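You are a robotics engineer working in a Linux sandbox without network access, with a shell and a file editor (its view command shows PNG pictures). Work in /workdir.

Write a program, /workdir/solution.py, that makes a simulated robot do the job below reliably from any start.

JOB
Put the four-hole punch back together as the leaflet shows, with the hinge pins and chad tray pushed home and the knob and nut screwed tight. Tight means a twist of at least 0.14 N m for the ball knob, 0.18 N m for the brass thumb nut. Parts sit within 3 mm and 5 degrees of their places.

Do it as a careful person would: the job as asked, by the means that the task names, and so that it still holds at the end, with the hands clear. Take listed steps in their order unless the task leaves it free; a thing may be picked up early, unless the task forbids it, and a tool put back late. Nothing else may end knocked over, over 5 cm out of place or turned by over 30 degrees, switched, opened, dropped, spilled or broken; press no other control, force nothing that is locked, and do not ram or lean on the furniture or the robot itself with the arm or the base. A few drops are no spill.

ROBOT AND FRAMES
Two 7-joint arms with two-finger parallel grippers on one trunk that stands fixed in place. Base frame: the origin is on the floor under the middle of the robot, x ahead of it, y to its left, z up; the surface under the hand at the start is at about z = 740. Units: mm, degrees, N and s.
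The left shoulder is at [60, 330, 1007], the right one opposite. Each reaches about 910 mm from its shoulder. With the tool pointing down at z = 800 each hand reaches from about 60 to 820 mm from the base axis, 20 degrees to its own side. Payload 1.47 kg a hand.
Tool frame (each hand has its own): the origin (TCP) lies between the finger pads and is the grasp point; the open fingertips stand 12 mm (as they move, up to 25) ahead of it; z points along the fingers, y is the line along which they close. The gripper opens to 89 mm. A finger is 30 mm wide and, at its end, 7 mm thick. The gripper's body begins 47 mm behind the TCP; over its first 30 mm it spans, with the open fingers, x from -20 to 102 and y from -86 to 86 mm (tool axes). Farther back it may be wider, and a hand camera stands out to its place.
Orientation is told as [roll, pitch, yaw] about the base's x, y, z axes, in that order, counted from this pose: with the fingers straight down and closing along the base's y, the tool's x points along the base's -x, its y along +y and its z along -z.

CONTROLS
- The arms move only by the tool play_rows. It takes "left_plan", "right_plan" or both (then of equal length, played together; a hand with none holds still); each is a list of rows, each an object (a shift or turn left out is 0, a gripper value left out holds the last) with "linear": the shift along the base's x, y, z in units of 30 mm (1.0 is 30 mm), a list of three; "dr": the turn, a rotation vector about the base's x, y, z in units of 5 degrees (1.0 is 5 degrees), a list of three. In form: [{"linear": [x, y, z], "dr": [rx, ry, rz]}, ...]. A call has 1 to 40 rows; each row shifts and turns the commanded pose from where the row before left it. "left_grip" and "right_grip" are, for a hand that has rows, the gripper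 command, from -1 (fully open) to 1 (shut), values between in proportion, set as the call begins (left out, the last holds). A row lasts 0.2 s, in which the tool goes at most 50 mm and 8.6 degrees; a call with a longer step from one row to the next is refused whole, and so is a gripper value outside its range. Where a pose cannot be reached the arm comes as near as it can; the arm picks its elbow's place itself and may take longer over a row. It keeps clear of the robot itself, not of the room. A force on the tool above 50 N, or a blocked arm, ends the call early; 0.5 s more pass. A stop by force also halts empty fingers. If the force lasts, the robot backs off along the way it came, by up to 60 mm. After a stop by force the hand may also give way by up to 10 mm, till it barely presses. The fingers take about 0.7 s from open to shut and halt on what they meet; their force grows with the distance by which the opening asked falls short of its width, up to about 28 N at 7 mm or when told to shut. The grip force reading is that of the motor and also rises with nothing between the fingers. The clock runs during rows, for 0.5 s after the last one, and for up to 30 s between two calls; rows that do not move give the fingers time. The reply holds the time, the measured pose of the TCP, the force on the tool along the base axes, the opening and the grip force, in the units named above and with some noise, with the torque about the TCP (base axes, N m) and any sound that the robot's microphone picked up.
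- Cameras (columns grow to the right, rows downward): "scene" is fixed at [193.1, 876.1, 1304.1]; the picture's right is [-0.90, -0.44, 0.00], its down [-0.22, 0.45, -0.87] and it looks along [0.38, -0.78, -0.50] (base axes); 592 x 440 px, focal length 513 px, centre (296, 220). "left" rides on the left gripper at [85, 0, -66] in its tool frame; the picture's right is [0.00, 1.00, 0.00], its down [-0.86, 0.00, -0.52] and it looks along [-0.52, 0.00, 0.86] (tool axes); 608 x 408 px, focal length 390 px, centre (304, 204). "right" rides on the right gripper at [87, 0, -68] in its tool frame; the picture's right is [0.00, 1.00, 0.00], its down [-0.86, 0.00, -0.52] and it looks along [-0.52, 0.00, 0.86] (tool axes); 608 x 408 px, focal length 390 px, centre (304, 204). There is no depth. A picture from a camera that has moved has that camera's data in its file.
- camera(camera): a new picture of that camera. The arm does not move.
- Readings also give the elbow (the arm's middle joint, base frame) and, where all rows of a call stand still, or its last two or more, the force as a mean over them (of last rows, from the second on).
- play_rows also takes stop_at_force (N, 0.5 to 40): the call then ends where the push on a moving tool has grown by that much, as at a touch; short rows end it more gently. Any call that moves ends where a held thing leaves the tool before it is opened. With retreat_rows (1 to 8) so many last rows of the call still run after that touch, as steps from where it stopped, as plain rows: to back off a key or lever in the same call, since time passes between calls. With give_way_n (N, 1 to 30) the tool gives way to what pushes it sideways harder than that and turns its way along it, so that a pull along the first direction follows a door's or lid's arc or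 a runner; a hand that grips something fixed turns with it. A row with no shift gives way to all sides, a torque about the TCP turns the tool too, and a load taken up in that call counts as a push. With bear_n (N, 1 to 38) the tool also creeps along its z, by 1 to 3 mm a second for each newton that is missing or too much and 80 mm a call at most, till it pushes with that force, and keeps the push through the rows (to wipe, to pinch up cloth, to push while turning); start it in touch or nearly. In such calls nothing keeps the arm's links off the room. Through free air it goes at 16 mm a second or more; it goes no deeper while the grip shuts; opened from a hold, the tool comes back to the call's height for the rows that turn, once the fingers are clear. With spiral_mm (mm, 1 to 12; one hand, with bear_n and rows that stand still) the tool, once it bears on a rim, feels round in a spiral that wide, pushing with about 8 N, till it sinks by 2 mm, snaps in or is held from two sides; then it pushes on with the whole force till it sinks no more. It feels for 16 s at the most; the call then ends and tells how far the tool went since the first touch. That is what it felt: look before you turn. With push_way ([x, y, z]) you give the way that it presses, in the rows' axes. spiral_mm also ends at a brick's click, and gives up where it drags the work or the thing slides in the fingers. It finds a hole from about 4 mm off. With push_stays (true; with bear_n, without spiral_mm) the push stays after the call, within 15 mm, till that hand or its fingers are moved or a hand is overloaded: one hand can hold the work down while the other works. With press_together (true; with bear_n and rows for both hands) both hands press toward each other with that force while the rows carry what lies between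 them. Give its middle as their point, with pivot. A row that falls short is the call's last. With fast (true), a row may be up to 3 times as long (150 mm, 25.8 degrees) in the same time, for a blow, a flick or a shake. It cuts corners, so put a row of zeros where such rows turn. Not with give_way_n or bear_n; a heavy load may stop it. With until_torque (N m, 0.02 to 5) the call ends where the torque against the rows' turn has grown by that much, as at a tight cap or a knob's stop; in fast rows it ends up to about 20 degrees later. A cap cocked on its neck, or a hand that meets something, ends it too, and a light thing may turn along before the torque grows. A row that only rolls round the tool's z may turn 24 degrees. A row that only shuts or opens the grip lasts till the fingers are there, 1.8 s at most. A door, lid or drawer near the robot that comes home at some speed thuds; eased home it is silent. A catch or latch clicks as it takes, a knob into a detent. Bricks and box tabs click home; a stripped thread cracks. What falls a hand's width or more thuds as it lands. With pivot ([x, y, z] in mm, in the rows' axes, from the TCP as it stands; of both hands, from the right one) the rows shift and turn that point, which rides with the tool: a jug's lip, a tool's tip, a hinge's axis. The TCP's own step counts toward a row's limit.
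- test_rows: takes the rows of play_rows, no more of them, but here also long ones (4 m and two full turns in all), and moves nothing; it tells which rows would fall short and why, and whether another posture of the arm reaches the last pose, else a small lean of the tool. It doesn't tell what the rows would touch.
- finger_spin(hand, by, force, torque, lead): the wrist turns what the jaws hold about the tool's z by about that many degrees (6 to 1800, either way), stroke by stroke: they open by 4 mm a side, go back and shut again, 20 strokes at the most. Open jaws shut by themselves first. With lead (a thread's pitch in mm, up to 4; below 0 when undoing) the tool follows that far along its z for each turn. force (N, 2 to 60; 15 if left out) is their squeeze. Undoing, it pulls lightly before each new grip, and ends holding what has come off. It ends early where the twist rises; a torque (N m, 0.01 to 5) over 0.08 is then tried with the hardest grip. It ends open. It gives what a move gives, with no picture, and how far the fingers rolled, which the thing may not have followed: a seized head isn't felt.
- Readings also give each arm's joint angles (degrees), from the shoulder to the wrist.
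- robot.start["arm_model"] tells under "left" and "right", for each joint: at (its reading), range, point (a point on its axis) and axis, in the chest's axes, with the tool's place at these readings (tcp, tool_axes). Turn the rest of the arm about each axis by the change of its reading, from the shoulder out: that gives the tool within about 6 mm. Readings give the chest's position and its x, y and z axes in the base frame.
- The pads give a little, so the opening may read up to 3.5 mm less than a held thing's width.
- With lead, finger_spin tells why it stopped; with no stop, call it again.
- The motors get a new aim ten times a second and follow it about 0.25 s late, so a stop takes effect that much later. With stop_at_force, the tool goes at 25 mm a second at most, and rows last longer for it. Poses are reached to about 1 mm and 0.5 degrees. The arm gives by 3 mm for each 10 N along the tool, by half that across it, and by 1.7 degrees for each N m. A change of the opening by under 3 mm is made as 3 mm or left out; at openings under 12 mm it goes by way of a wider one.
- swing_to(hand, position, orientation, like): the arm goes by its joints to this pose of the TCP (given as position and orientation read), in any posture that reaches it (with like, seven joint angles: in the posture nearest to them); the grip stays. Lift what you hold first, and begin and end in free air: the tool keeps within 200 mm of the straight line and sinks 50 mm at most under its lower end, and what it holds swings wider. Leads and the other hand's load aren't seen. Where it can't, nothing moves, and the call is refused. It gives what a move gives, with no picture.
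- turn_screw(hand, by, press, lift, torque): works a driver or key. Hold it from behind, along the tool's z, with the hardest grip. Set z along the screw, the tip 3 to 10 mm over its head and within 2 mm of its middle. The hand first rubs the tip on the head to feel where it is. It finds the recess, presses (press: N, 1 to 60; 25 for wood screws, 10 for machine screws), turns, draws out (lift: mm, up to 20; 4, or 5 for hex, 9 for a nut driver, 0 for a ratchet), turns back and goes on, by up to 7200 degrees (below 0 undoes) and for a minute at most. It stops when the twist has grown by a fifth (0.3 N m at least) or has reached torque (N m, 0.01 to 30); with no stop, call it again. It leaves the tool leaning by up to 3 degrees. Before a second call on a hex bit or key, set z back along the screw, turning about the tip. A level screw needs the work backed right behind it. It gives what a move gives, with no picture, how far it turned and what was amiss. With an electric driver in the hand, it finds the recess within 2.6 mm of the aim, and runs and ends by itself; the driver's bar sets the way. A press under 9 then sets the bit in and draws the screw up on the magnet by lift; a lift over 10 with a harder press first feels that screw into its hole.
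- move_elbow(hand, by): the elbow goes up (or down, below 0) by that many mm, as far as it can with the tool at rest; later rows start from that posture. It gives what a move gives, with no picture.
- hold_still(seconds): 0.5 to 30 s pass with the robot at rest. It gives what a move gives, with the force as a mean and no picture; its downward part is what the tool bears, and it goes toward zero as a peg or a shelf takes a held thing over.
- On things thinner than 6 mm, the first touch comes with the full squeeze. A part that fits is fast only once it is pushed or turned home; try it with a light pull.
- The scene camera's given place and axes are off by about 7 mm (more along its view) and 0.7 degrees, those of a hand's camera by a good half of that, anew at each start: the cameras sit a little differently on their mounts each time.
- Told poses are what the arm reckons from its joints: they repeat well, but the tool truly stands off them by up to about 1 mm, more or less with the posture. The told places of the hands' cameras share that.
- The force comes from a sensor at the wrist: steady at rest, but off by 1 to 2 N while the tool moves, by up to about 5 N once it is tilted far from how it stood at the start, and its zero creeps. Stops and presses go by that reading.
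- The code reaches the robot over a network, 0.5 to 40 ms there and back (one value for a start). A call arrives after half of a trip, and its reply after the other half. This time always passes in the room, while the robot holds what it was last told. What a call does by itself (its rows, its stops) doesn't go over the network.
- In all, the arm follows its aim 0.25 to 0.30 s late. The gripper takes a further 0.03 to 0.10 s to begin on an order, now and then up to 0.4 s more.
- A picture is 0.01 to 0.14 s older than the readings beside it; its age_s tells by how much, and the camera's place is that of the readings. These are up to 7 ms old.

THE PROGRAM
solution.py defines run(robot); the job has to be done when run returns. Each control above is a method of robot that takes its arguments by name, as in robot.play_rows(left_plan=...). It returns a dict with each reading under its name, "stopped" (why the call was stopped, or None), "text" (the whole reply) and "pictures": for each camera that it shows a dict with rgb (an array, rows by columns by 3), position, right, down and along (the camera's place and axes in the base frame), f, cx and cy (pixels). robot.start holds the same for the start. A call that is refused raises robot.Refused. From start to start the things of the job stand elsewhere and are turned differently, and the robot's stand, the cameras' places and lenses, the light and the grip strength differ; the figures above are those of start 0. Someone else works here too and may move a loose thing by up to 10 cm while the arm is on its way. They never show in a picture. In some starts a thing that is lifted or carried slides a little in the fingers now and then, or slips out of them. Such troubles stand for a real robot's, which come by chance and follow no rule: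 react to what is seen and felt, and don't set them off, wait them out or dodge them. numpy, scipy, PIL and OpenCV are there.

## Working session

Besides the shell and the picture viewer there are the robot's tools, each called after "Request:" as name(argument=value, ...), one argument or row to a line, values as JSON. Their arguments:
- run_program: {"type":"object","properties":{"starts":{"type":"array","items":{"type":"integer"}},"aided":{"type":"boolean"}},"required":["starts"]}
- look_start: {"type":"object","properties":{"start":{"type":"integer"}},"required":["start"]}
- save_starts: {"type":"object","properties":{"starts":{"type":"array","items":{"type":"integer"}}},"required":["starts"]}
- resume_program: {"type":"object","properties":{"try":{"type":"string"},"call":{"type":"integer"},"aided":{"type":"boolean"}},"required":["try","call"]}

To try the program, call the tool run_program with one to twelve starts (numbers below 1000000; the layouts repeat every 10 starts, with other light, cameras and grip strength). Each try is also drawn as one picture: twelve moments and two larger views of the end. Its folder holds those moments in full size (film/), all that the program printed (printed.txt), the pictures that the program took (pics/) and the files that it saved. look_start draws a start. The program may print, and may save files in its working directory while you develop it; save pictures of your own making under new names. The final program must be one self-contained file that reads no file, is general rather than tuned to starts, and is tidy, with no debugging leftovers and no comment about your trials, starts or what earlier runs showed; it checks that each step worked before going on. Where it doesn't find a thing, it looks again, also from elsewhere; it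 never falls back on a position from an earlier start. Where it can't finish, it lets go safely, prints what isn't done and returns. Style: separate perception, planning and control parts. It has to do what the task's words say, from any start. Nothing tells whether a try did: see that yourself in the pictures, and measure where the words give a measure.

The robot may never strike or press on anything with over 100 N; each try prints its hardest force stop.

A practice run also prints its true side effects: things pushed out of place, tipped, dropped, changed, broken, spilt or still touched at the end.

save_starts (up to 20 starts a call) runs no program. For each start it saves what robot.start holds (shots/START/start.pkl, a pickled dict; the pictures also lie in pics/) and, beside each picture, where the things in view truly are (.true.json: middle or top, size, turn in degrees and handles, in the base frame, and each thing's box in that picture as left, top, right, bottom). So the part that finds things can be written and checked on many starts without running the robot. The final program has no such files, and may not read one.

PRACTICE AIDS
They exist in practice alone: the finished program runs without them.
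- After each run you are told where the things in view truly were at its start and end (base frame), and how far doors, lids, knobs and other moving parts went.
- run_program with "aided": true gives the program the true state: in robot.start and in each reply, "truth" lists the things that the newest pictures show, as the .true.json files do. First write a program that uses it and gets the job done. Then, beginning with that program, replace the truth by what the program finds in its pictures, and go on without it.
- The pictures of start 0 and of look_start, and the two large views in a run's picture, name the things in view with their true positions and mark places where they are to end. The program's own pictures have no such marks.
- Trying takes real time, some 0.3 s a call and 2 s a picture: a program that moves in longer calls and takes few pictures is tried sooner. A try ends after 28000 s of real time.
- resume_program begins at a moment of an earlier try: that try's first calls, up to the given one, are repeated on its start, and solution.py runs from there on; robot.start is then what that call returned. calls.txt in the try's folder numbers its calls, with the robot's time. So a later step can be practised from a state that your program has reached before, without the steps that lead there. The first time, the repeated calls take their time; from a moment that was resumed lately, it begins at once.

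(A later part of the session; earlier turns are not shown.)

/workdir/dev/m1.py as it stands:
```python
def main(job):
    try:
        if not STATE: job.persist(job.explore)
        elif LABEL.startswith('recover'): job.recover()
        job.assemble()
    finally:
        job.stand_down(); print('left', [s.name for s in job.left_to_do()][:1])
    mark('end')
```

```bash
cd /workdir/dev; sed -n 292,335p src/25_scene.py; cat debug.py; cat build.py; cat /workdir/runs/047_start195/printed.txt; ls /workdir/runs/047_start195/pics | grep png | tr '\n' ' '
```

```text
    def has_room(self, thing):
        """Whether a small part can be where it seems to be."""
        refuted = sum(np.linalg.norm(thing.centre - point) < 15 for point in self.mirages)
        return refuted < 2 and self.standoff(thing) > -3

    def dismiss(self, thing):
        """Forgets a part that could not be taken, and takes note of the place."""
        self.things.remove(thing)
        self.mirages.append(thing.centre)

    def merit(self, chart, thing, most_spill):
        """Settles the thing, and tells how well the views bear it out; 0 if they don't."""
        self.settle(thing, chart.views)
        if thing.kind is STAND:
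            self.fit_board(thing, chart.views)
        fill, spill = chart.agreement(thing)
        plausible = thing.evidence > 0 and fill > 0.45 and (thing.kind.large or (
            (thing.usual or thing.score > 0.31) and spill < most_spill + thing.score ** 3
            and max(map(thing.shown, chart.views)) > 0.9 and self.has_room(thing)))
        return plausible * (thing.score + 0.5 * fill - spill + 0.02 * thing.usual)

    def admit(self, chart, rivals, lenient=False):
        """Takes in the best of several readings of one patch, if the views bear it out."""
        merits = [self.merit(chart, thing, 0.3 if lenient else 0.06) for thing in rivals]
        if max(merits, default=0) > 0:
            self.things.append(rivals[np.argmax(merits)])
            chart.explain(self.things[-1])
        else:
            self.hunches += [thing for thing in rivals if thing.evidence > -0.06 * thing.usual]

    def chart_of(self, thing, views):
        """A chart in which all but the thing is explained."""
        chart = Chart(views, self.table, thing.centre, 0)
        for other in self.near(thing):
            chart.explain(other)
        return chart

    def confirms(self, thing, view):
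        """Fits a loose thing to a close view; tells if it is there, and lies as was thought."""
        def reading(bonus):
            if thing.kind.large:  # its long edges fit either way round, but its outline does not
                bonus += 2000 * np.subtract(*self.chart_of(thing, [view]).agreement(thing))
            return (support(thing.shape, thing.pose, view, self.near(thing)) + bonus,


# ---------------------------------------------------------------- development harness
import pickle, base64, time, traceback
np.set_printoptions(precision=2, suppress=True, linewidth=200)
N = [0]; VLOG = []; STATES = {}; TRACE = open('trace.txt', 'w')
def T(*a, p=print): p(f'[{N[0]}]', *a, file=TRACE, flush=True)
def six(M): return np.r_[M[:3, 3], Rotation.from_matrix(M[:3, :3]).as_euler('xyz', degrees=True)]
KINDS = {k.name: k for k in LARGE_KINDS + SMALL_KINDS}
_call = Link.call
def call(self, control, **a):
    r = _call(self, control, **a); N[0] += 1
    h = a.get('hand') or a.get('camera') or ('left' if 'left_plan' in a else 'right')
    if control == 'camera':
        VLOG.append(dict(n=N[0], cam=h, pic={k: v for k, v in r['pictures'][h].items() if k != 'rgb'}, opening=self.readings[h + '_width'], truth=r.get('truth'), state=snap(JOB[0])))
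    elif control == 'test_rows':
        if 'short' in r['text']: T('TEST', r['text'][-170:])
    else:
        extra = {k: v for k, v in r.items() if not k.startswith(('left_', 'right_', 'chest', 'left joints', 'right joints', 'stopped in')) and k not in ('t', 'text', 'pictures', 'truth') and v}
        if 'stopped' in extra: extra['stopped'] = extra['stopped'].replace("the force on the tool changed by as much as was asked; the commanded pose now lies on the row's line, as far along as the tool got", 'touch')
        a = {k: np.round(v, 2).tolist() if isinstance(v, (float, list)) and not k.endswith('plan') else v for k, v in a.items()}
        T(r.get('t'), control[:6], h[0], len(a.get(h + '_plan', [])), {k: v for k, v in a.items() if not k.endswith('plan')} or '', r[h + '_position'], r[h + '_orientation'], 'F', r[h + '_force'], 'M', r[h + '_moment'], 'w', r[h + '_width'], r[h + '_finger_force'], 'j', np.round(r[h + '_joint angles'])[[0, 1, 3, 6]].astype(int).tolist(), 'el', r[h + '_elbow'][2], extra or '')
    return r
Link.call = call
def snap(job):
    th = lambda t: (t.kind.name, t.pose.copy(), t.kind.rests.index(t.rest) if t.rest else None, t.seat, t.score, t.shape.solids[1].corners if t.kind is STAND else None if t.kind.name in KINDS else t.shape.corners)
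    sc = job.scene
    return dict(n=N[0], done=list(job.done), focus=getattr(job, 'focus', None), things=sc and [th(t) for t in sc.things], outline=sc and sc.table_outline, wall=sc and sc.wall, table=sc and sc.table,
                arms=[dict({k: list(v) if k == 'setbacks' else v and tuple(v) if k == 'grasp' else v for k, v in vars(a).items() if k not in ('link', 'reach', 'camera', 'load', 'last_view')}, shoulder=a.reach.shoulder, cam=dict(vars(a.camera)), load=a.load and th(a.load)) for a in job.arms])
def restore(robot, st):
    def th(n, p, r, place, score, corners):
        k = KINDS.get(n) or Kind(n, Shape([Solid(corners)], step=8), [])
        t = Thing(k, p, None if r is None else k.rests[r]); t.seat = place; t.score = score
        if k is STAND and corners is not None: t.shape = Shape([s if i != 1 else Solid(corners, 'any') for i, s in enumerate(k.shape.solids)], step=6)
        return t
    job = Job.__new__(Job); job.link = robot and Link(robot); job.arms = []
    for d in st['arms']:
        d = dict(d); a = Arm.__new__(Arm); a.link = job.link; a.reach = Reach(d.pop('shoulder')); a.camera = Camera.__new__(Camera); vars(a.camera).update(d.pop('cam'))
        a.way_out = None; a.berth = tool_pose((330, 480 * a.reach.side, 1050), 60 * a.reach.side); a.setbacks = []; vars(a).update(d); a.resting = d.get('resting'); a.grasp = Grasp(*(d.get('grasp') or (0, d['held'], 0, frame(z=18)))); a.load = a.load and th(*a.load); job.arms.append(a)
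    things = [th(*t) for t in st['things']]; job.scene = sc = Scene(things[0]); sc.things = things; sc.table_outline = st['outline']; sc.table = st['table']; sc.wall = st['wall'] if 'wall' in st else (sc.loose(STAND) or [sc.bed])[0].pose @ frame(207)
    sc.fences = [t for t in things if t.kind.name not in KINDS]; job.planner = Planner(sc, job.arms); N[0] = st['n']; job.done = st.get('done'); job.focus = st.get('focus'); job.inspected = []
    return job
def wrap_method(cls, name, before=None, after=None):
    f = getattr(cls, name)
    def g(self, *a, **k):
        x = before and before(self, *a, **k); t = time.process_time(); r = f(self, *a, **k)
        if after: after(self, x, r, time.process_time() - t, *a, **k)
        return r
    setattr(cls, name, g)
JOB = [None]
def mark(label): STATES[label] = snap(JOB[0]); T('=====', label)
for _m in ('install', 'start_tray'): wrap_method(Job, _m, lambda j, seat: mark(seat.name))
wrap_method(Job, 'push', None, lambda s, x, r, t, seat, *a: T('short', seat.name, round(r[1], 1)))
for _m in ('tighten', 'push_home'): wrap_method(Job, _m, lambda j, seat: mark('finish ' + seat.name))
wrap_method(Job, 'recover', lambda j: (T('TROUBLE'), print(f' at call {N[0]}'), mark(f'recover {N[0]}')))
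wrap_method(Job, 'pick', lambda j, th, r: T('pick', th.kind.name, th.centre, r.arm.name, round(r.cost, 1), tool_angles(r.pick), tool_angles(r.put), r.grasp.held[:3, 3]))
wrap_method(Scene, 'refit', lambda s, *r: s.bed.pose, lambda s, x, r, t, *q: T('refit', six(inverse(x) @ s.bed.pose), round(s.bed.score, 2)))
wrap_method(Job, 'study_load', lambda j, a: a.held, lambda j, x, r, t, a: T('held', a.held[:3, 3] - x[:3, 3], turn_between(x, a.held), round(a.load.score, 2)))
wrap_method(Scene, 'confirms', lambda s, th, v: th.pose, lambda s, x, r, t, th, v: T('confirms', th.kind.name, six(inverse(x) @ th.pose), round(th.score, 2), r))
wrap_method(Scene, 'shortfall', None, lambda s, x, r, t, seat, v: T('shortfall', seat.name, np.round(r, 2)))
wrap_method(Scene, 'update', None, lambda s, x, r, t, *a: T('update %.0fs' % t, ' '.join('%s(%d,%d)%d/%.2f' % (t.kind.name.split()[-1][:4], *t.centre[:2], t.kind.rests.index(t.rest), t.score) for t in s.things if t.rest)))
wrap_method(Job, 'insert', lambda j, a, tool, *r, **k: T('insert', tool[:3, 3], tool_angles(tool)))
_cal = calibrate
def calibrate(v, s, p):
    r = _cal(v, s, p); T('calibrate', six(p), six(r), round(edge_score(s, r, v), 2)); return r
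wrap_method(Scene, 'admit_best', None, lambda s, x, r, t, g, c: g and T('look_for', g[0].kind.name, r, [(round(th.evidence, 2), th.centre.round().tolist(), th.kind.rests.index(th.rest), round(angle_between(th.spot[:3, 2], UP))) for th in sorted(g, key=lambda th: -th.score)[:2]]))
wrap_method(Scene, 'trust_hunch', None, lambda s, x, r, t, k: r and (T('hunch', k.name, s.things[-1].centre, s.things[-1].score), print(f'HUNCH@{N[0]}')))
wrap_method(Planner, 'drag', None, lambda s, x, r, t, th: (T('drag %.0fs' % t, th.centre, r and (r[0].name, tool_angles(r[1]), r[2])), r and print(f'DRAG@{N[0]}')))
wrap_method(Scene, 'shows_fitted', None, lambda s, x, r, t, seat, *a: r or T('NOT FITTED', seat.name))
wrap_method(Job, 'choose', None, lambda s, x, r, t, *a: r[1] and (r[1].rest or t > 5) and T('stopover %.0fs' % t, r[1].rest and r[0].kind.rests.index(r[1].rest)))
def run(robot):
    try:
        if STATE: JOB[0] = restore(robot, pickle.loads(base64.b64decode(STATE)))
        else: JOB[0] = Job(robot)
        main(JOB[0])
    except Exception: print(traceback.format_exc()[-(70 if 'Lost' in traceback.format_exc() else 600):])
    finally:
        pickle.dump(VLOG, open('views.pkl', 'wb')); pickle.dump(STATES, open('states.pkl', 'wb'))
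"""build.py final | build.py MAIN.py [RUN LABEL]"""
import sys,glob,pickle,base64
src=''.join(open(f).read() for f in sorted(glob.glob('/workdir/dev/src/*.py')))
if sys.argv[1]!='final':
    st=None
    if len(sys.argv)>2:
        st=pickle.load(open(glob.glob(f'/workdir/runs/{sys.argv[2]}*')[0]+'/states.pkl','rb'))[sys.argv[3]]; print('resume at call',st['n']); st=base64.b64encode(pickle.dumps(st)).decode()
    src+=open('/workdir/dev/debug.py').read()+f'STATE={st!r}\nLABEL={sys.argv[-1]!r}\n'+open(sys.argv[1]).read()
open('/workdir/solution.py','w').write(src.rstrip('\n')+'\n'); compile(src,'s','exec')
Trouble: the left arm stopped in row 6 (left hand): the held thing left the tool; the commanded pose is now the measured one.
Trouble: the punch pin 4 is not in its seat.
Trouble: the left arm fell short of its aim.
Trouble: the left arm fell short of its aim.
Trouble: the left arm fell short of its aim.
Trouble: the left arm fell short of its aim.
Trouble: the left arm fell short of its aim.
Trouble: the left arm fell short of its aim.
Trouble: the left arm fell short of its aim.
Giving up: the same step failed again and again.
Not done: return spring 4, punch pin 4, lever plate, right hinge pin, left hinge pin, ball knob, paper stop, thumb nut, chad tray.
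000_left.png 000_right.png 000_scene.png 007_left.png 013_right.png 016_right.png 020_right.png 023_right.png 027_right.png 030_right.png 034_right.png 037_right.png 041_right.png 046_left.png 050_left.png 053_left.png 057_left.png 060_left.png 064_left.png 067_left.png 071_left.png 079_right.png 085_right.png 096_right.png 100_right.png 106_right.png 110_right.png 117_right.png 128_right.png 131_right.png 137_right.png 144_left.png 148_left.png 159_left.png 162_left.png 168_left.png 172_left.png 177_left.png 187_left.png 190_left.png 195_left.png 200_left.png 206_left.png 216_left.png 219_left.png 225_left.png 229_left.png 233_left.png 245_left.png 248_left.png 251_left.png 256_left.png 260_left.png 269_left.png 272_left.png 277_left.png 281_left.png 285_left.png 294_left.png 297_left.png 302_left.png 307_left.png 317_left.png 328_right.png 332_right.png 340_right.png 343_right.png 349_right.png 355_left.png 359_left.png 369_left.png 372_left.png 377_left.png 382_left.png 386_left.png 394_left.png 397_left.png 403_left.png 407_left.png 411_left.png 419_left.png 422_left.png 428_left.png 432_left.png 436_left.png 444_left.png 447_left.png 458_left.png 468_left.png 480_left.png 484_left.png 487_left.png 488_left.png 491_left.png 494_left.png 495_left.png 498_left.png 501_left.png 504_left.png 507_left.png 510_left.png 513_left.png 516_left.png 519_left.png 523_left.png 526_left.png 529_left.png 532_left.png 535_left.png 538_left.png 541_left.png 544_left.png 547_left.png 550_left.png 553_left.png 556_left.png 559_left.png 563_left.png 566_left.png 569_left.png 572_left.png 575_left.png 578_left.png 581_left.png 584_left.png 591_right.png 599_right.png 609_left.png 613_left.png 623_left.png 626_left.png 633_left.png 640_left.png 643_left.png 646_left.png 653_right.png 656_right.png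 659_right.png 665_left.png 668_left.png 671_left.png 674_left.png 677_left.png 680_left.png 685_left.png 688_left.png 691_left.png 695_left.png 698_left.png 701_left.png 705_left.png 709_left.png 717_left.png 720_left.png 727_left.png 735_left.png 739_left.png 742_left.png 745_left.png 748_left.png 751_left.png 754_left.png 757_left.png 761_left.png 765_left.png 768_left.png 771_left.png 776_left.png 780_left.png 788_left.png 795_left.png 803_left.png 806_left.png 809_left.png 814_right.png 818_right.png 821_right.png 826_left.png 829_left.png 832_left.png 835_left.png 838_left.png 841_left.png 845_left.png 849_left.png 857_left.png 865_left.png 
```

```bash
cd /workdir/dev; cat src/10_models.py; cat mont.py; cat ts.sh
```

```text
# ======================================================================================
# Models
# ======================================================================================
# Each part's frame is upright when the part is in place, with x toward the back of the
# bed. The bed's frame lies on the table, under the middle of the row of dies.

BED_TOP = 26.0
DIES = (-120.0, -40.0, 40.0, 120.0)
DOWEL_X, COUNTERBORE = 28.0, 5.0
HEAD_HEIGHT, SPRING_LENGTH, PIN_SHANK = 26.0, 22.0, 38.3
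HINGE_X, HINGE_Z = 42.0, 93.9
POST_INSIDE, POST_OUTSIDE = 140.6, 150.8
LEDGE_TOP = 79.3
STUD_X, STUD_Y, STUD_TOP = -25.0, 160.5, 54.0
BED_FRONT, SLOT_FLOOR = -50.0, 6.0
RULER = box((-50, -37), (-156, 156), (BED_TOP - 0.1, BED_TOP))
RACK_HOLES, RACK_TOP = (-66.1, -22.0, 22.0, 66.1), 25.0
STAND_DEPTH, FENCE_HEIGHT = 202.0, 180.0
BOARD = Shape([Solid(carry(frame(4.5, 0, 85.3, pitch=29.5),
                           box((0, 5), (-210, 210), (0, 300)).corners))], step=6)
TAB_END = -23.3
THREAD = 6.4  # the knob and the nut slide down their studs to this far from home
KNOB_X, LEVER_THICK, LEVER_BORE = -108.0, 5.0, 14.0


def bed_shape():
    solids = [box((BED_FRONT, 61), (-177.1, 177.1), (3.7, BED_TOP), "purple"),
              box((42.5, 47.6), (-133.2, 133.2), (BED_TOP, 33.5), "purple"),
              box((-43.8, -6.2), (173.3, 177.1), (BED_TOP, 30.3), "purple"),
              lathe([(3, BED_TOP), (3, STUD_TOP - 1), (2, STUD_TOP)],
                    at=frame(STUD_X, STUD_Y), sides=12)]
    marks = outline([(BED_FRONT, -135, 3.7), (BED_FRONT, 135, 3.7),
                     (BED_FRONT, 135, 19.8), (BED_FRONT, -135, 19.8)], (-1, 0, 0))
    for side in (1, -1):
        inside, outside = side * POST_INSIDE, side * POST_OUTSIDE
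        solids += [box((26.3, 59.4), (inside, outside), (BED_TOP, 104.5), "purple"),
                   box((44, 59.8), (side * 133.2, inside), (BED_TOP, LEDGE_TOP), "purple"),
                   box((52.4, 59.8), (side * 133.2, inside), (LEDGE_TOP, 87.3), "purple")]
        marks += rim(3.1, frame(HINGE_X, inside, HINGE_Z, roll=90 * side))
        marks += rim(3.1, frame(HINGE_X, outside, HINGE_Z, roll=-90 * side))
    for y in DIES:
        solids.append(lathe([(3.9, BED_TOP), (3.9, 41.5), (2.4, 43)],
                            at=frame(DOWEL_X, y), sides=12))
        marks += rim(6, frame(0, y, BED_TOP)) + rim(2.9, frame(0, y, BED_TOP))
    return Shape(solids, marks, step=4)


def head_shape():
    return Shape([box((-8.8, 41.7), (-11.8, 11.8), (3, HEAD_HEIGHT), "grey"),
                  box((12.1, 41.7), (-11.8, 11.8), (0, 3))],
                 rim(6.25, frame(z=HEAD_HEIGHT)) + rim(4.1, frame(DOWEL_X, 0, HEAD_HEIGHT))
                 + rim(3.3, frame(z=3, roll=180)) + rim(4.1, frame(DOWEL_X, roll=180)))


def spring_shape():
    return Shape([lathe([(5.6, 0), (5.6, SPRING_LENGTH)], "yellow")], step=1.2)


def pin_shape():
    return Shape([lathe([(2.2, 0), (2.8, 1.2), (2.8, PIN_SHANK)], "steel", sides=16),
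                  lathe([(6.9, PIN_SHANK), (6.9, 47), (6, 47.9)], "steel")], step=1.5)


def lever_shape():
    solids = [box((-49.8, 9.5), (-139.6, 139.6), (0, 4.4), "grey"),
              box((-125.1, -49.8), (-24.2, 24.2), (0, 4.4), "grey"),
              box((-37.4, -26.8), (-100, 100), (4.4, 19.6), "grey"),
              lathe([(2.8, 4.4), (2.8, 21)], at=frame(KNOB_X), sides=12)]
    marks = []
    for side in (1, -1):
        solids.append(box((-9.4, 9.4), (side * 126.7, side * 139.6), (4.4, 22.6), "grey"))
        marks += rim(3, frame(0, side * 126.7, LEVER_BORE, roll=90 * side))
        marks += rim(3, frame(0, side * 139.6, LEVER_BORE, roll=-90 * side))
    return Shape(solids, marks, step=4)


def hinge_pin_shape():
    axis = frame(pitch=90)
    return Shape([lathe([(8.55, -20), (8.55, 0)], "red", axis, sides=8),
                  lathe([(2.9, 0), (2.9, 22), (1.6, 24)], None, axis, sides=12)], step=1.5)


def knob_shape():
    angles = np.radians(np.arange(-80, 81, 16))
    ball = zip(18.2 * np.cos(angles), 26.3 + 14.5 * np.sin(angles))
    return Shape([lathe(ball, "dark"), lathe([(9.7, 0), (9.7, 16)], "dark")])


def stop_shape():
    return Shape([box((-17.8, 17.8), (-11.8, 11.8), (0, 13.8), "yellow")],
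                 rim(3.1, frame(z=13.8)) + rim(3.1, frame(roll=180)))


def nut_shape():
    return Shape([lathe([(12.3, 3), (12.3, 14.9)], "yellow"), lathe([(7, 0), (7, 3)], "yellow")],
                 rim(3.15, frame(z=14.9)) + rim(3.15, frame(roll=180)))


def tray_shape():
    return Shape([box((0, 63), (-133.7, 133.7), (0, 13.2), "dark"),
                  box((-2.5, 0), (-139.5, 139.5), (0, 17.2), "dark"),
                  box((TAB_END, -2.5), (-5.8, 5.8), (1, 21), "dark")], step=4)


def rack_shape():
    marks = [edge for y in RACK_HOLES for edge in rim(3.2, frame(0, y, RACK_TOP))]
    return Shape([box((-19.9, 19.9), (-87.7, 87.7), (0, RACK_TOP), "yellow")], marks, step=4)


def stand_shape(slip=np.eye(4)):
    """The stand, with the leaflet's board so far off its middle."""
    return Shape([box((0, STAND_DEPTH), (-225, 225), (65, 79.5), "any"),
                  Solid(carry(slip, BOARD.corners), "any")]
                 + [box((0, STAND_DEPTH), (side * 205, side * 225), (0, 65), "any")
                    for side in (1, -1)], step=6)


class Rest:
    """A way for a shape to rest on the table, and the height at which its colour shows."""

    def __init__(self, shape, level, roll=0.0, pitch=0.0):
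        turned = frame(roll=roll, pitch=pitch)
        patches = [carry(turned, solid.corners) for solid in shape.solids if solid.colour]
        middle = (np.vstack(patches).min(0) + np.vstack(patches).max(0))[:2] / 2
        self.pose = shifted(turned, [*-middle, -carry(turned, shape.corners)[:, 2].min()])
        self.patches = [Solid((patch - [*middle, 0]) * [1, 1, 0.001]) for patch in patches]
        self.level = level
        extents = [np.ptp(np.vstack(patches) @ way) for way in circle(1)]
        self.round, self.size = np.ptp(extents) < 0.5, max(extents)

    def yaws(self, step):
        return np.arange(0, 1 if self.round else 180 if len(self.patches) == 1 else 360, step)


class Kind:
    """A sort of thing.

    rests   each as (level, roll, pitch); the usual one comes first
    grips   each as (a frame whose y is the closing line, width, depth between the pads)
    twins   the moves that leave it the same
    """

    def __init__(self, name, shape, rests, grips=(), twins=(np.eye(4),)):
        self.name, self.shape, self.grips = name, shape, grips
        self.rests = [Rest(shape, *rest) for rest in rests]
        self.twins = np.array(twins)
        self.round = len(twins) >= len(ROUND)
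        self.large = bool(shape.radius > 60)


ROUND = [frame(yaw=yaw) for yaw in range(0, 360, 15)]
BED = Kind("bed", bed_shape(), [(22,)])
STAND = Kind("leaflet stand", stand_shape(), [(70,)])
RACK = Kind("rack", rack_shape(), [(18,)])
TRAY = Kind("chad tray", tray_shape(), [(9,)],
            [(frame(-16, 0, 13), 11.6, 7), (frame(30.2, 0, 8, yaw=90), 65.5, 5)])
LEVER = Kind("lever plate", lever_shape(), [(3,)], [(frame(-32.1, 0, 14, yaw=90), 12, 7)])
HEAD = Kind("punch head", head_shape(),
            [(26,), (26, 180), (23.6, 90), (23.6, -90), (50.5, 0, 90), (50.5, 0, -90)],
            [(frame(10, 0, 16), 23.6, 9), (frame(16.4, 0, 13, yaw=90), 50.5, 8),
             (frame(16.4, 0, 13, roll=90), 25.9, 8)])
SPRING = Kind("return spring", spring_shape(), [(11,), (5.6, 0, 90)],
              [(frame(z=18), 11.4, 7), (frame(z=11, roll=90), SPRING_LENGTH, 4)],
              ROUND + [frame(z=SPRING_LENGTH, pitch=180) @ twin for twin in ROUND])
PIN = Kind("punch pin", pin_shape(), [(47.5,), (8, 0, 83.7)],
           [(frame(z=43), 13.8, 7), (frame(z=22), 5.6, 3), (frame(z=24, roll=90), 47.9, 3)], ROUND)
HINGE_PIN = Kind("hinge pin", hinge_pin_shape(), [(8,), (14, 0, -90)],
                 [(frame(-13), 15.8, 5.5), (frame(2, yaw=90), 44, 4)],
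                 [frame(roll=roll) for roll in range(0, 360, 45)])
KNOB = Kind("ball knob", knob_shape(), [(26,), (14.5, 180), (18, 0, 75)],
            [(frame(z=26.3), 36.3, 10)], ROUND)
STOP = Kind("paper stop", stop_shape(), [(8,), (13, 90), (19, 0, 90)],
            [(frame(z=9, yaw=90), 35.6, 5), (frame(z=10), 23.6, 5)], ROUND[::12])
NUT = Kind("thumb nut", nut_shape(), [(10,), (7, 180), (14, 0, 90)],
           [(frame(z=9.5), 24.6, 6), (frame(z=6.5), 24.6, 6)], ROUND)
LARGE_KINDS = (BED, STAND, TRAY, LEVER, RACK)
SMALL_KINDS = (KNOB, HEAD, STOP, NUT, HINGE_PIN, SPRING, PIN)


class Seat:
    """A part's place, on the bed or on the part in another seat, and how deep it goes in."""

    def __init__(self, name, kind, place, depth, way=(0, 0, -1), base=None):
        self.name, self.kind, self.place, self.depth = name, kind, place, depth
        self.way, self.base = np.array(way, float), base
        self.thread = THREAD if kind in (KNOB, NUT) else 0.0


def leaflet():
    """The seats, in the order in which the leaflet fills them."""
    spring_foot = HEAD_HEIGHT - COUNTERBORE
    heads = [Seat(f"{HEAD.name} {number}", HEAD, frame(0, y, BED_TOP), 17)
             for number, y in enumerate(DIES, 1)]
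    seats = heads + [Seat(f"{kind.name} {number}", kind, frame(z=z), depth, base=head.name)
                     for kind, z, depth in (
                         (SPRING, spring_foot, COUNTERBORE),
                         (PIN, spring_foot + SPRING_LENGTH - PIN_SHANK, PIN_SHANK))
                     for number, head in enumerate(heads, 1)]
    seats.append(Seat(LEVER.name, LEVER, frame(HINGE_X, 0, HINGE_Z - LEVER_BORE), 25))
    seats += [Seat(f"{name} hinge pin", HINGE_PIN,
                   frame(HINGE_X, side * POST_OUTSIDE, HINGE_Z + 0.5, yaw=-90 * side), 24,
                   (0, -side, 0))
              for name, side in (("right", -1), ("left", 1))]
    return seats + [Seat(KNOB.name, KNOB, frame(KNOB_X, 0, LEVER_THICK), 17, base=LEVER.name),
                    Seat(STOP.name, STOP, frame(STUD_X, STUD_Y, BED_TOP), STUD_TOP - BED_TOP),
                    Seat(NUT.name, NUT, frame(STUD_X, STUD_Y, BED_TOP + 14), 14),
                    Seat(TRAY.name, TRAY, frame(BED_FRONT, 0, SLOT_FLOOR), 63, (1, 0, 0))]


# The things on which a dropped part may come to lie, and how high.
DECKS = {BED: BED_TOP, LEVER: 4.4, TRAY: 2.0, RACK: RACK_TOP}

# For parts that are pushed: the point to push at, and how far the hand may lean there.
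BUTTS = {TRAY: ((TAB_END, 0, 14), (30, 34, 38)), HINGE_PIN: ((-20, 0, -1), (10, 20, 30)),
         LEVER: ((-37.4, 0, 14), (10, 20))}

# For parts that carry others: the pivot about which they have play, and how much they have.
PLAY = {HEAD: (frame(DOWEL_X), (0.2, 0.2, 0.05, 0, 0, 3)),
        LEVER: (frame(z=LEVER_BORE), (0.4, 1, 0.2, 0, 2, 0.1))}


def fingertip(opening):
    """How far the fingertips stand ahead of the TCP; they swing on 55 mm links."""
    return np.sqrt(55.0 ** 2 - (opening / 2 - 8.9) ** 2) - 30.04


@lru_cache(maxsize=None)
def jaws(opening):
    """The solids of both fingers and their links, in the tool's frame."""
    tip, solids = fingertip(opening), []
    swing = np.arcsin((opening / 2 - 8.9) / 55) + np.radians(20.3)
    knee_y, knee_z = 35 + 59 * np.sin(swing), 59 * np.cos(swing) - 90.7
    for side in (1, -1):
        def slab(half_width, corners):
            return Solid([(x, side * (opening / 2 + y), tip + z)
                          for x in (-half_width, half_width) for y, z in corners])
        knee = (knee_y - opening / 2, knee_z - tip)
        solids += [slab(16, [(0, 0), (6.5, 0), (6.5, -40), (0, -40)]),
                   slab(9, [(6, -6), (11, -6), (13, -10), (13, -40), (6, -40)]),
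                   slab(15, [(0, -40), (14, -40), (17, -46), (12, -60), (0, -60)]),
                   slab(10, [(14, -40), (31, -57), knee, (10, -75)])]
    return solids


def fingertips_shape(opening):
    """The plates, pads and ribs of both fingers, as the hand's camera sees them."""
    tip, solids = np.sqrt(57.7 ** 2 - (opening / 2 - 8.3) ** 2) - 34.3, []
    for side in (1, -1):
        for half_width, ys, short in ((15.6, (0, 2), 0), (15.7, (2, 7), 0.9), (7.6, (7, 14), 9.8)):
            solids.append(box((-half_width, half_width), side * (opening / 2 + np.array(ys)),
                              (tip - 37.7, tip - short), "dark"))
    return Shape(solids)


HAND = Shape([Solid([(x * w, y * d, z) for w, d, z in ((26, 53, -44), (37, 55, -150))
                     for x in (-1, 1) for y in (-1, 1)]),
              Solid([(x, y, z) for x, z in ((77, -77), (101, -63), (114, -85), (37, -128))
                     for y in (-23, 23)]),
              box((-57, -28), (-20, 20), (-118, -81)),
              lathe([(45, -150), (50, -300)], sides=8)], step=8)


@lru_cache(maxsize=None)
def fingers(opening):
    return Shape(jaws(opening), step=4)


import sys,glob,numpy as np
from PIL import Image, ImageDraw
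def mont(files,out,cols=3,rot=False,scale=1.0,crop=None,gamma=1.0):
    ims=[]
    for f in files:
        im=Image.open(f).convert('RGB')
        if crop: im=im.crop(crop)
        if gamma!=1: im=Image.fromarray((255*(np.array(im)/255.)**gamma).astype(np.uint8))
        if rot: im=im.rotate(180)
        if scale!=1: im=im.resize((int(im.width*scale),int(im.height*scale)),Image.LANCZOS)
        ImageDraw.Draw(im).text((3,3),f.split('/')[-1],fill=(255,255,0)); ims.append(im)
    w=max(i.width for i in ims);h=max(i.height for i in ims)
    cols=min(cols,len(ims))
    M=Image.new('RGB',(w*cols,h*((len(ims)+cols-1)//cols)))
    for k,i in enumerate(ims): M.paste(i,(k%cols*w,k//cols*h))
    M.save(out)
if __name__=='__main__':
    import argparse
    a=argparse.ArgumentParser(); a.add_argument('files',nargs='+'); a.add_argument('-c',type=int,default=3); a.add_argument('-r',action='store_true'); a.add_argument('-s',type=float,default=1); a.add_argument('-g',type=float,default=1); a.add_argument('--crop'); a.add_argument('-o',default='/workdir/pics/m.png')
    a=a.parse_args(); mont(a.files,a.o,a.c,a.r,a.s,eval(a.crop) if a.crop else None,a.g)
sh /workdir/dev/tt.sh $1 $2 $3 $4 400 | sed 's/ j \[.*el [0-9.]*//; s/{row \([0-9]*\) ([a-z]* hand): touch.}/T\1/' | cut -c1-${5:-130}
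```

```bash
cd /workdir/dev; P=/workdir/runs/047_start195/pics; python mont.py -c 4 -s 0.7 -r $P/294_left.png $P/297_left.png $P/302_left.png $P/307_left.png $P/317_left.png $P/428_left.png $P/432_left.png $P/436_left.png $P/444_left.png $P/447_left.png $P/458_left.png $P/468_left.png $P/480_left.png $P/484_left.png $P/487_left.png $P/488_left.png; sed -n '428,490p' /workdir/runs/047_start195/calls.txt | cut -c1-200
```

```text
428 748.8 s play_rows
429 750.5 s play_rows
430 751.5 s play_rows
431 755.2 s play_rows
432 756.2 s play_rows
433 757.8 s play_rows
434 757.8 s camera
435 758.0 s test_rows
436 760.0 s play_rows
437 761.2 s play_rows
438 761.2 s camera
439 761.4 s test_rows
440 763.6 s play_rows
441 763.6 s camera
442 763.6 s camera
443 763.9 s test_rows
444 766.1 s play_rows
445 766.1 s camera
446 766.3 s test_rows
447 768.5 s play_rows
448 768.5 s camera
449 768.5 s camera
450 768.8 s test_rows
451 771.0 s play_rows
452 771.0 s camera
453 771.2 s test_rows
454 773.4 s play_rows
455 773.4 s camera
456 773.7 s test_rows
457 776.3 s play_rows
458 776.3 s camera
459 776.5 s test_rows
460 778.7 s play_rows
461 778.7 s camera
462 778.9 s test_rows
463 781.9 s play_rows
464 781.9 s camera
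465 784.7 s test_rows
466 788.0 s play_rows
467 788.0 s camera
468 788.3 s test_rows
469 790.0 s play_rows
470 790.0 s camera
471 790.3 s test_rows
472 793.3 s play_rows
473 793.3 s camera
474 816.8 s test_rows
475 820.8 s play_rows
476 820.8 s camera
477 821.0 s test_rows
478 823.1 s play_rows
479 823.2 s camera
480 823.4 s test_rows
481 825.1 s play_rows
482 825.2 s camera
483 825.5 s test_rows
484 828.1 s play_rows
485 828.1 s camera
486 828.3 s test_rows
487 830.3 s play_rows
488 830.3 s camera
489 830.5 s test_rows
490 833.5 s play_rows
```

View /workdir/pics/m.png

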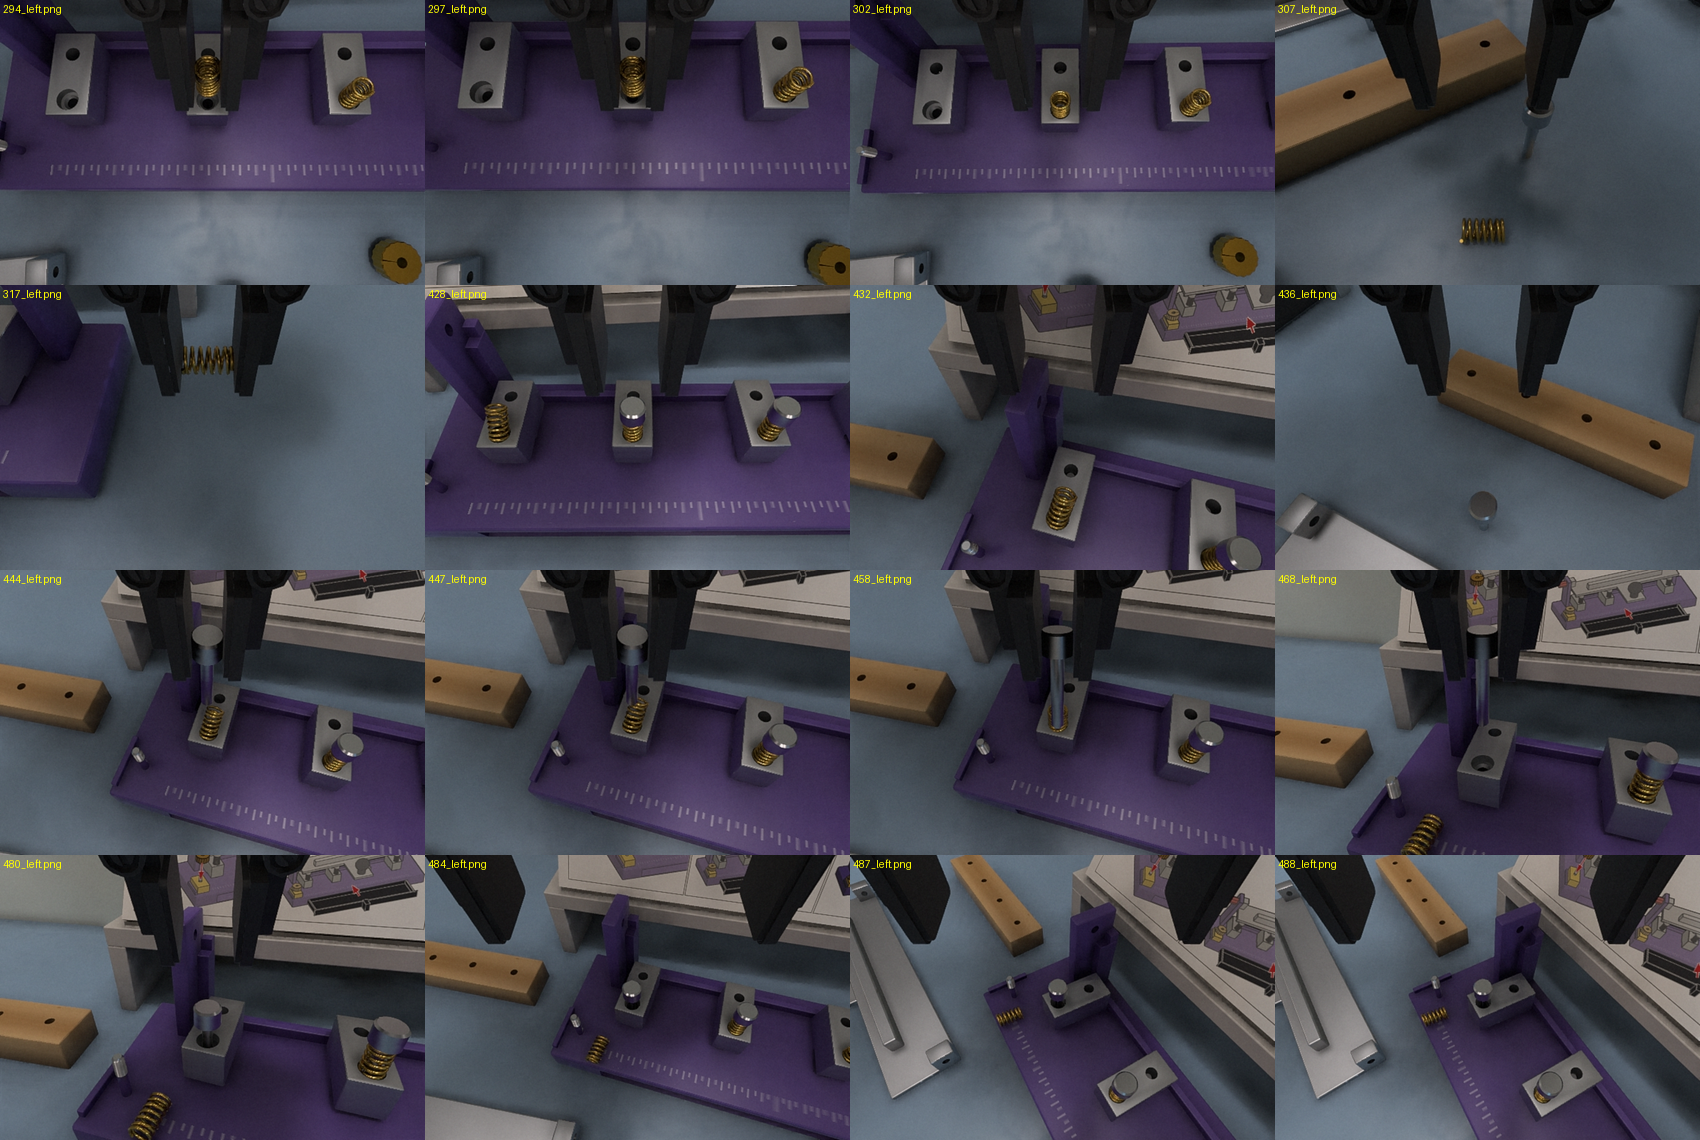

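```bash
cd /workdir/dev; cp -r src /tmp/src_bak13; python build.py m1.py; P=/workdir/runs/047_start195/pics; python mont.py -c 3 -s 2.2 -r --crop "(180,130,430,380)" $P/349_right.png $P/432_left.png $P/444_left.png $P/447_left.png $P/458_left.png $P/468_left.png
```

```text
(no output)
```

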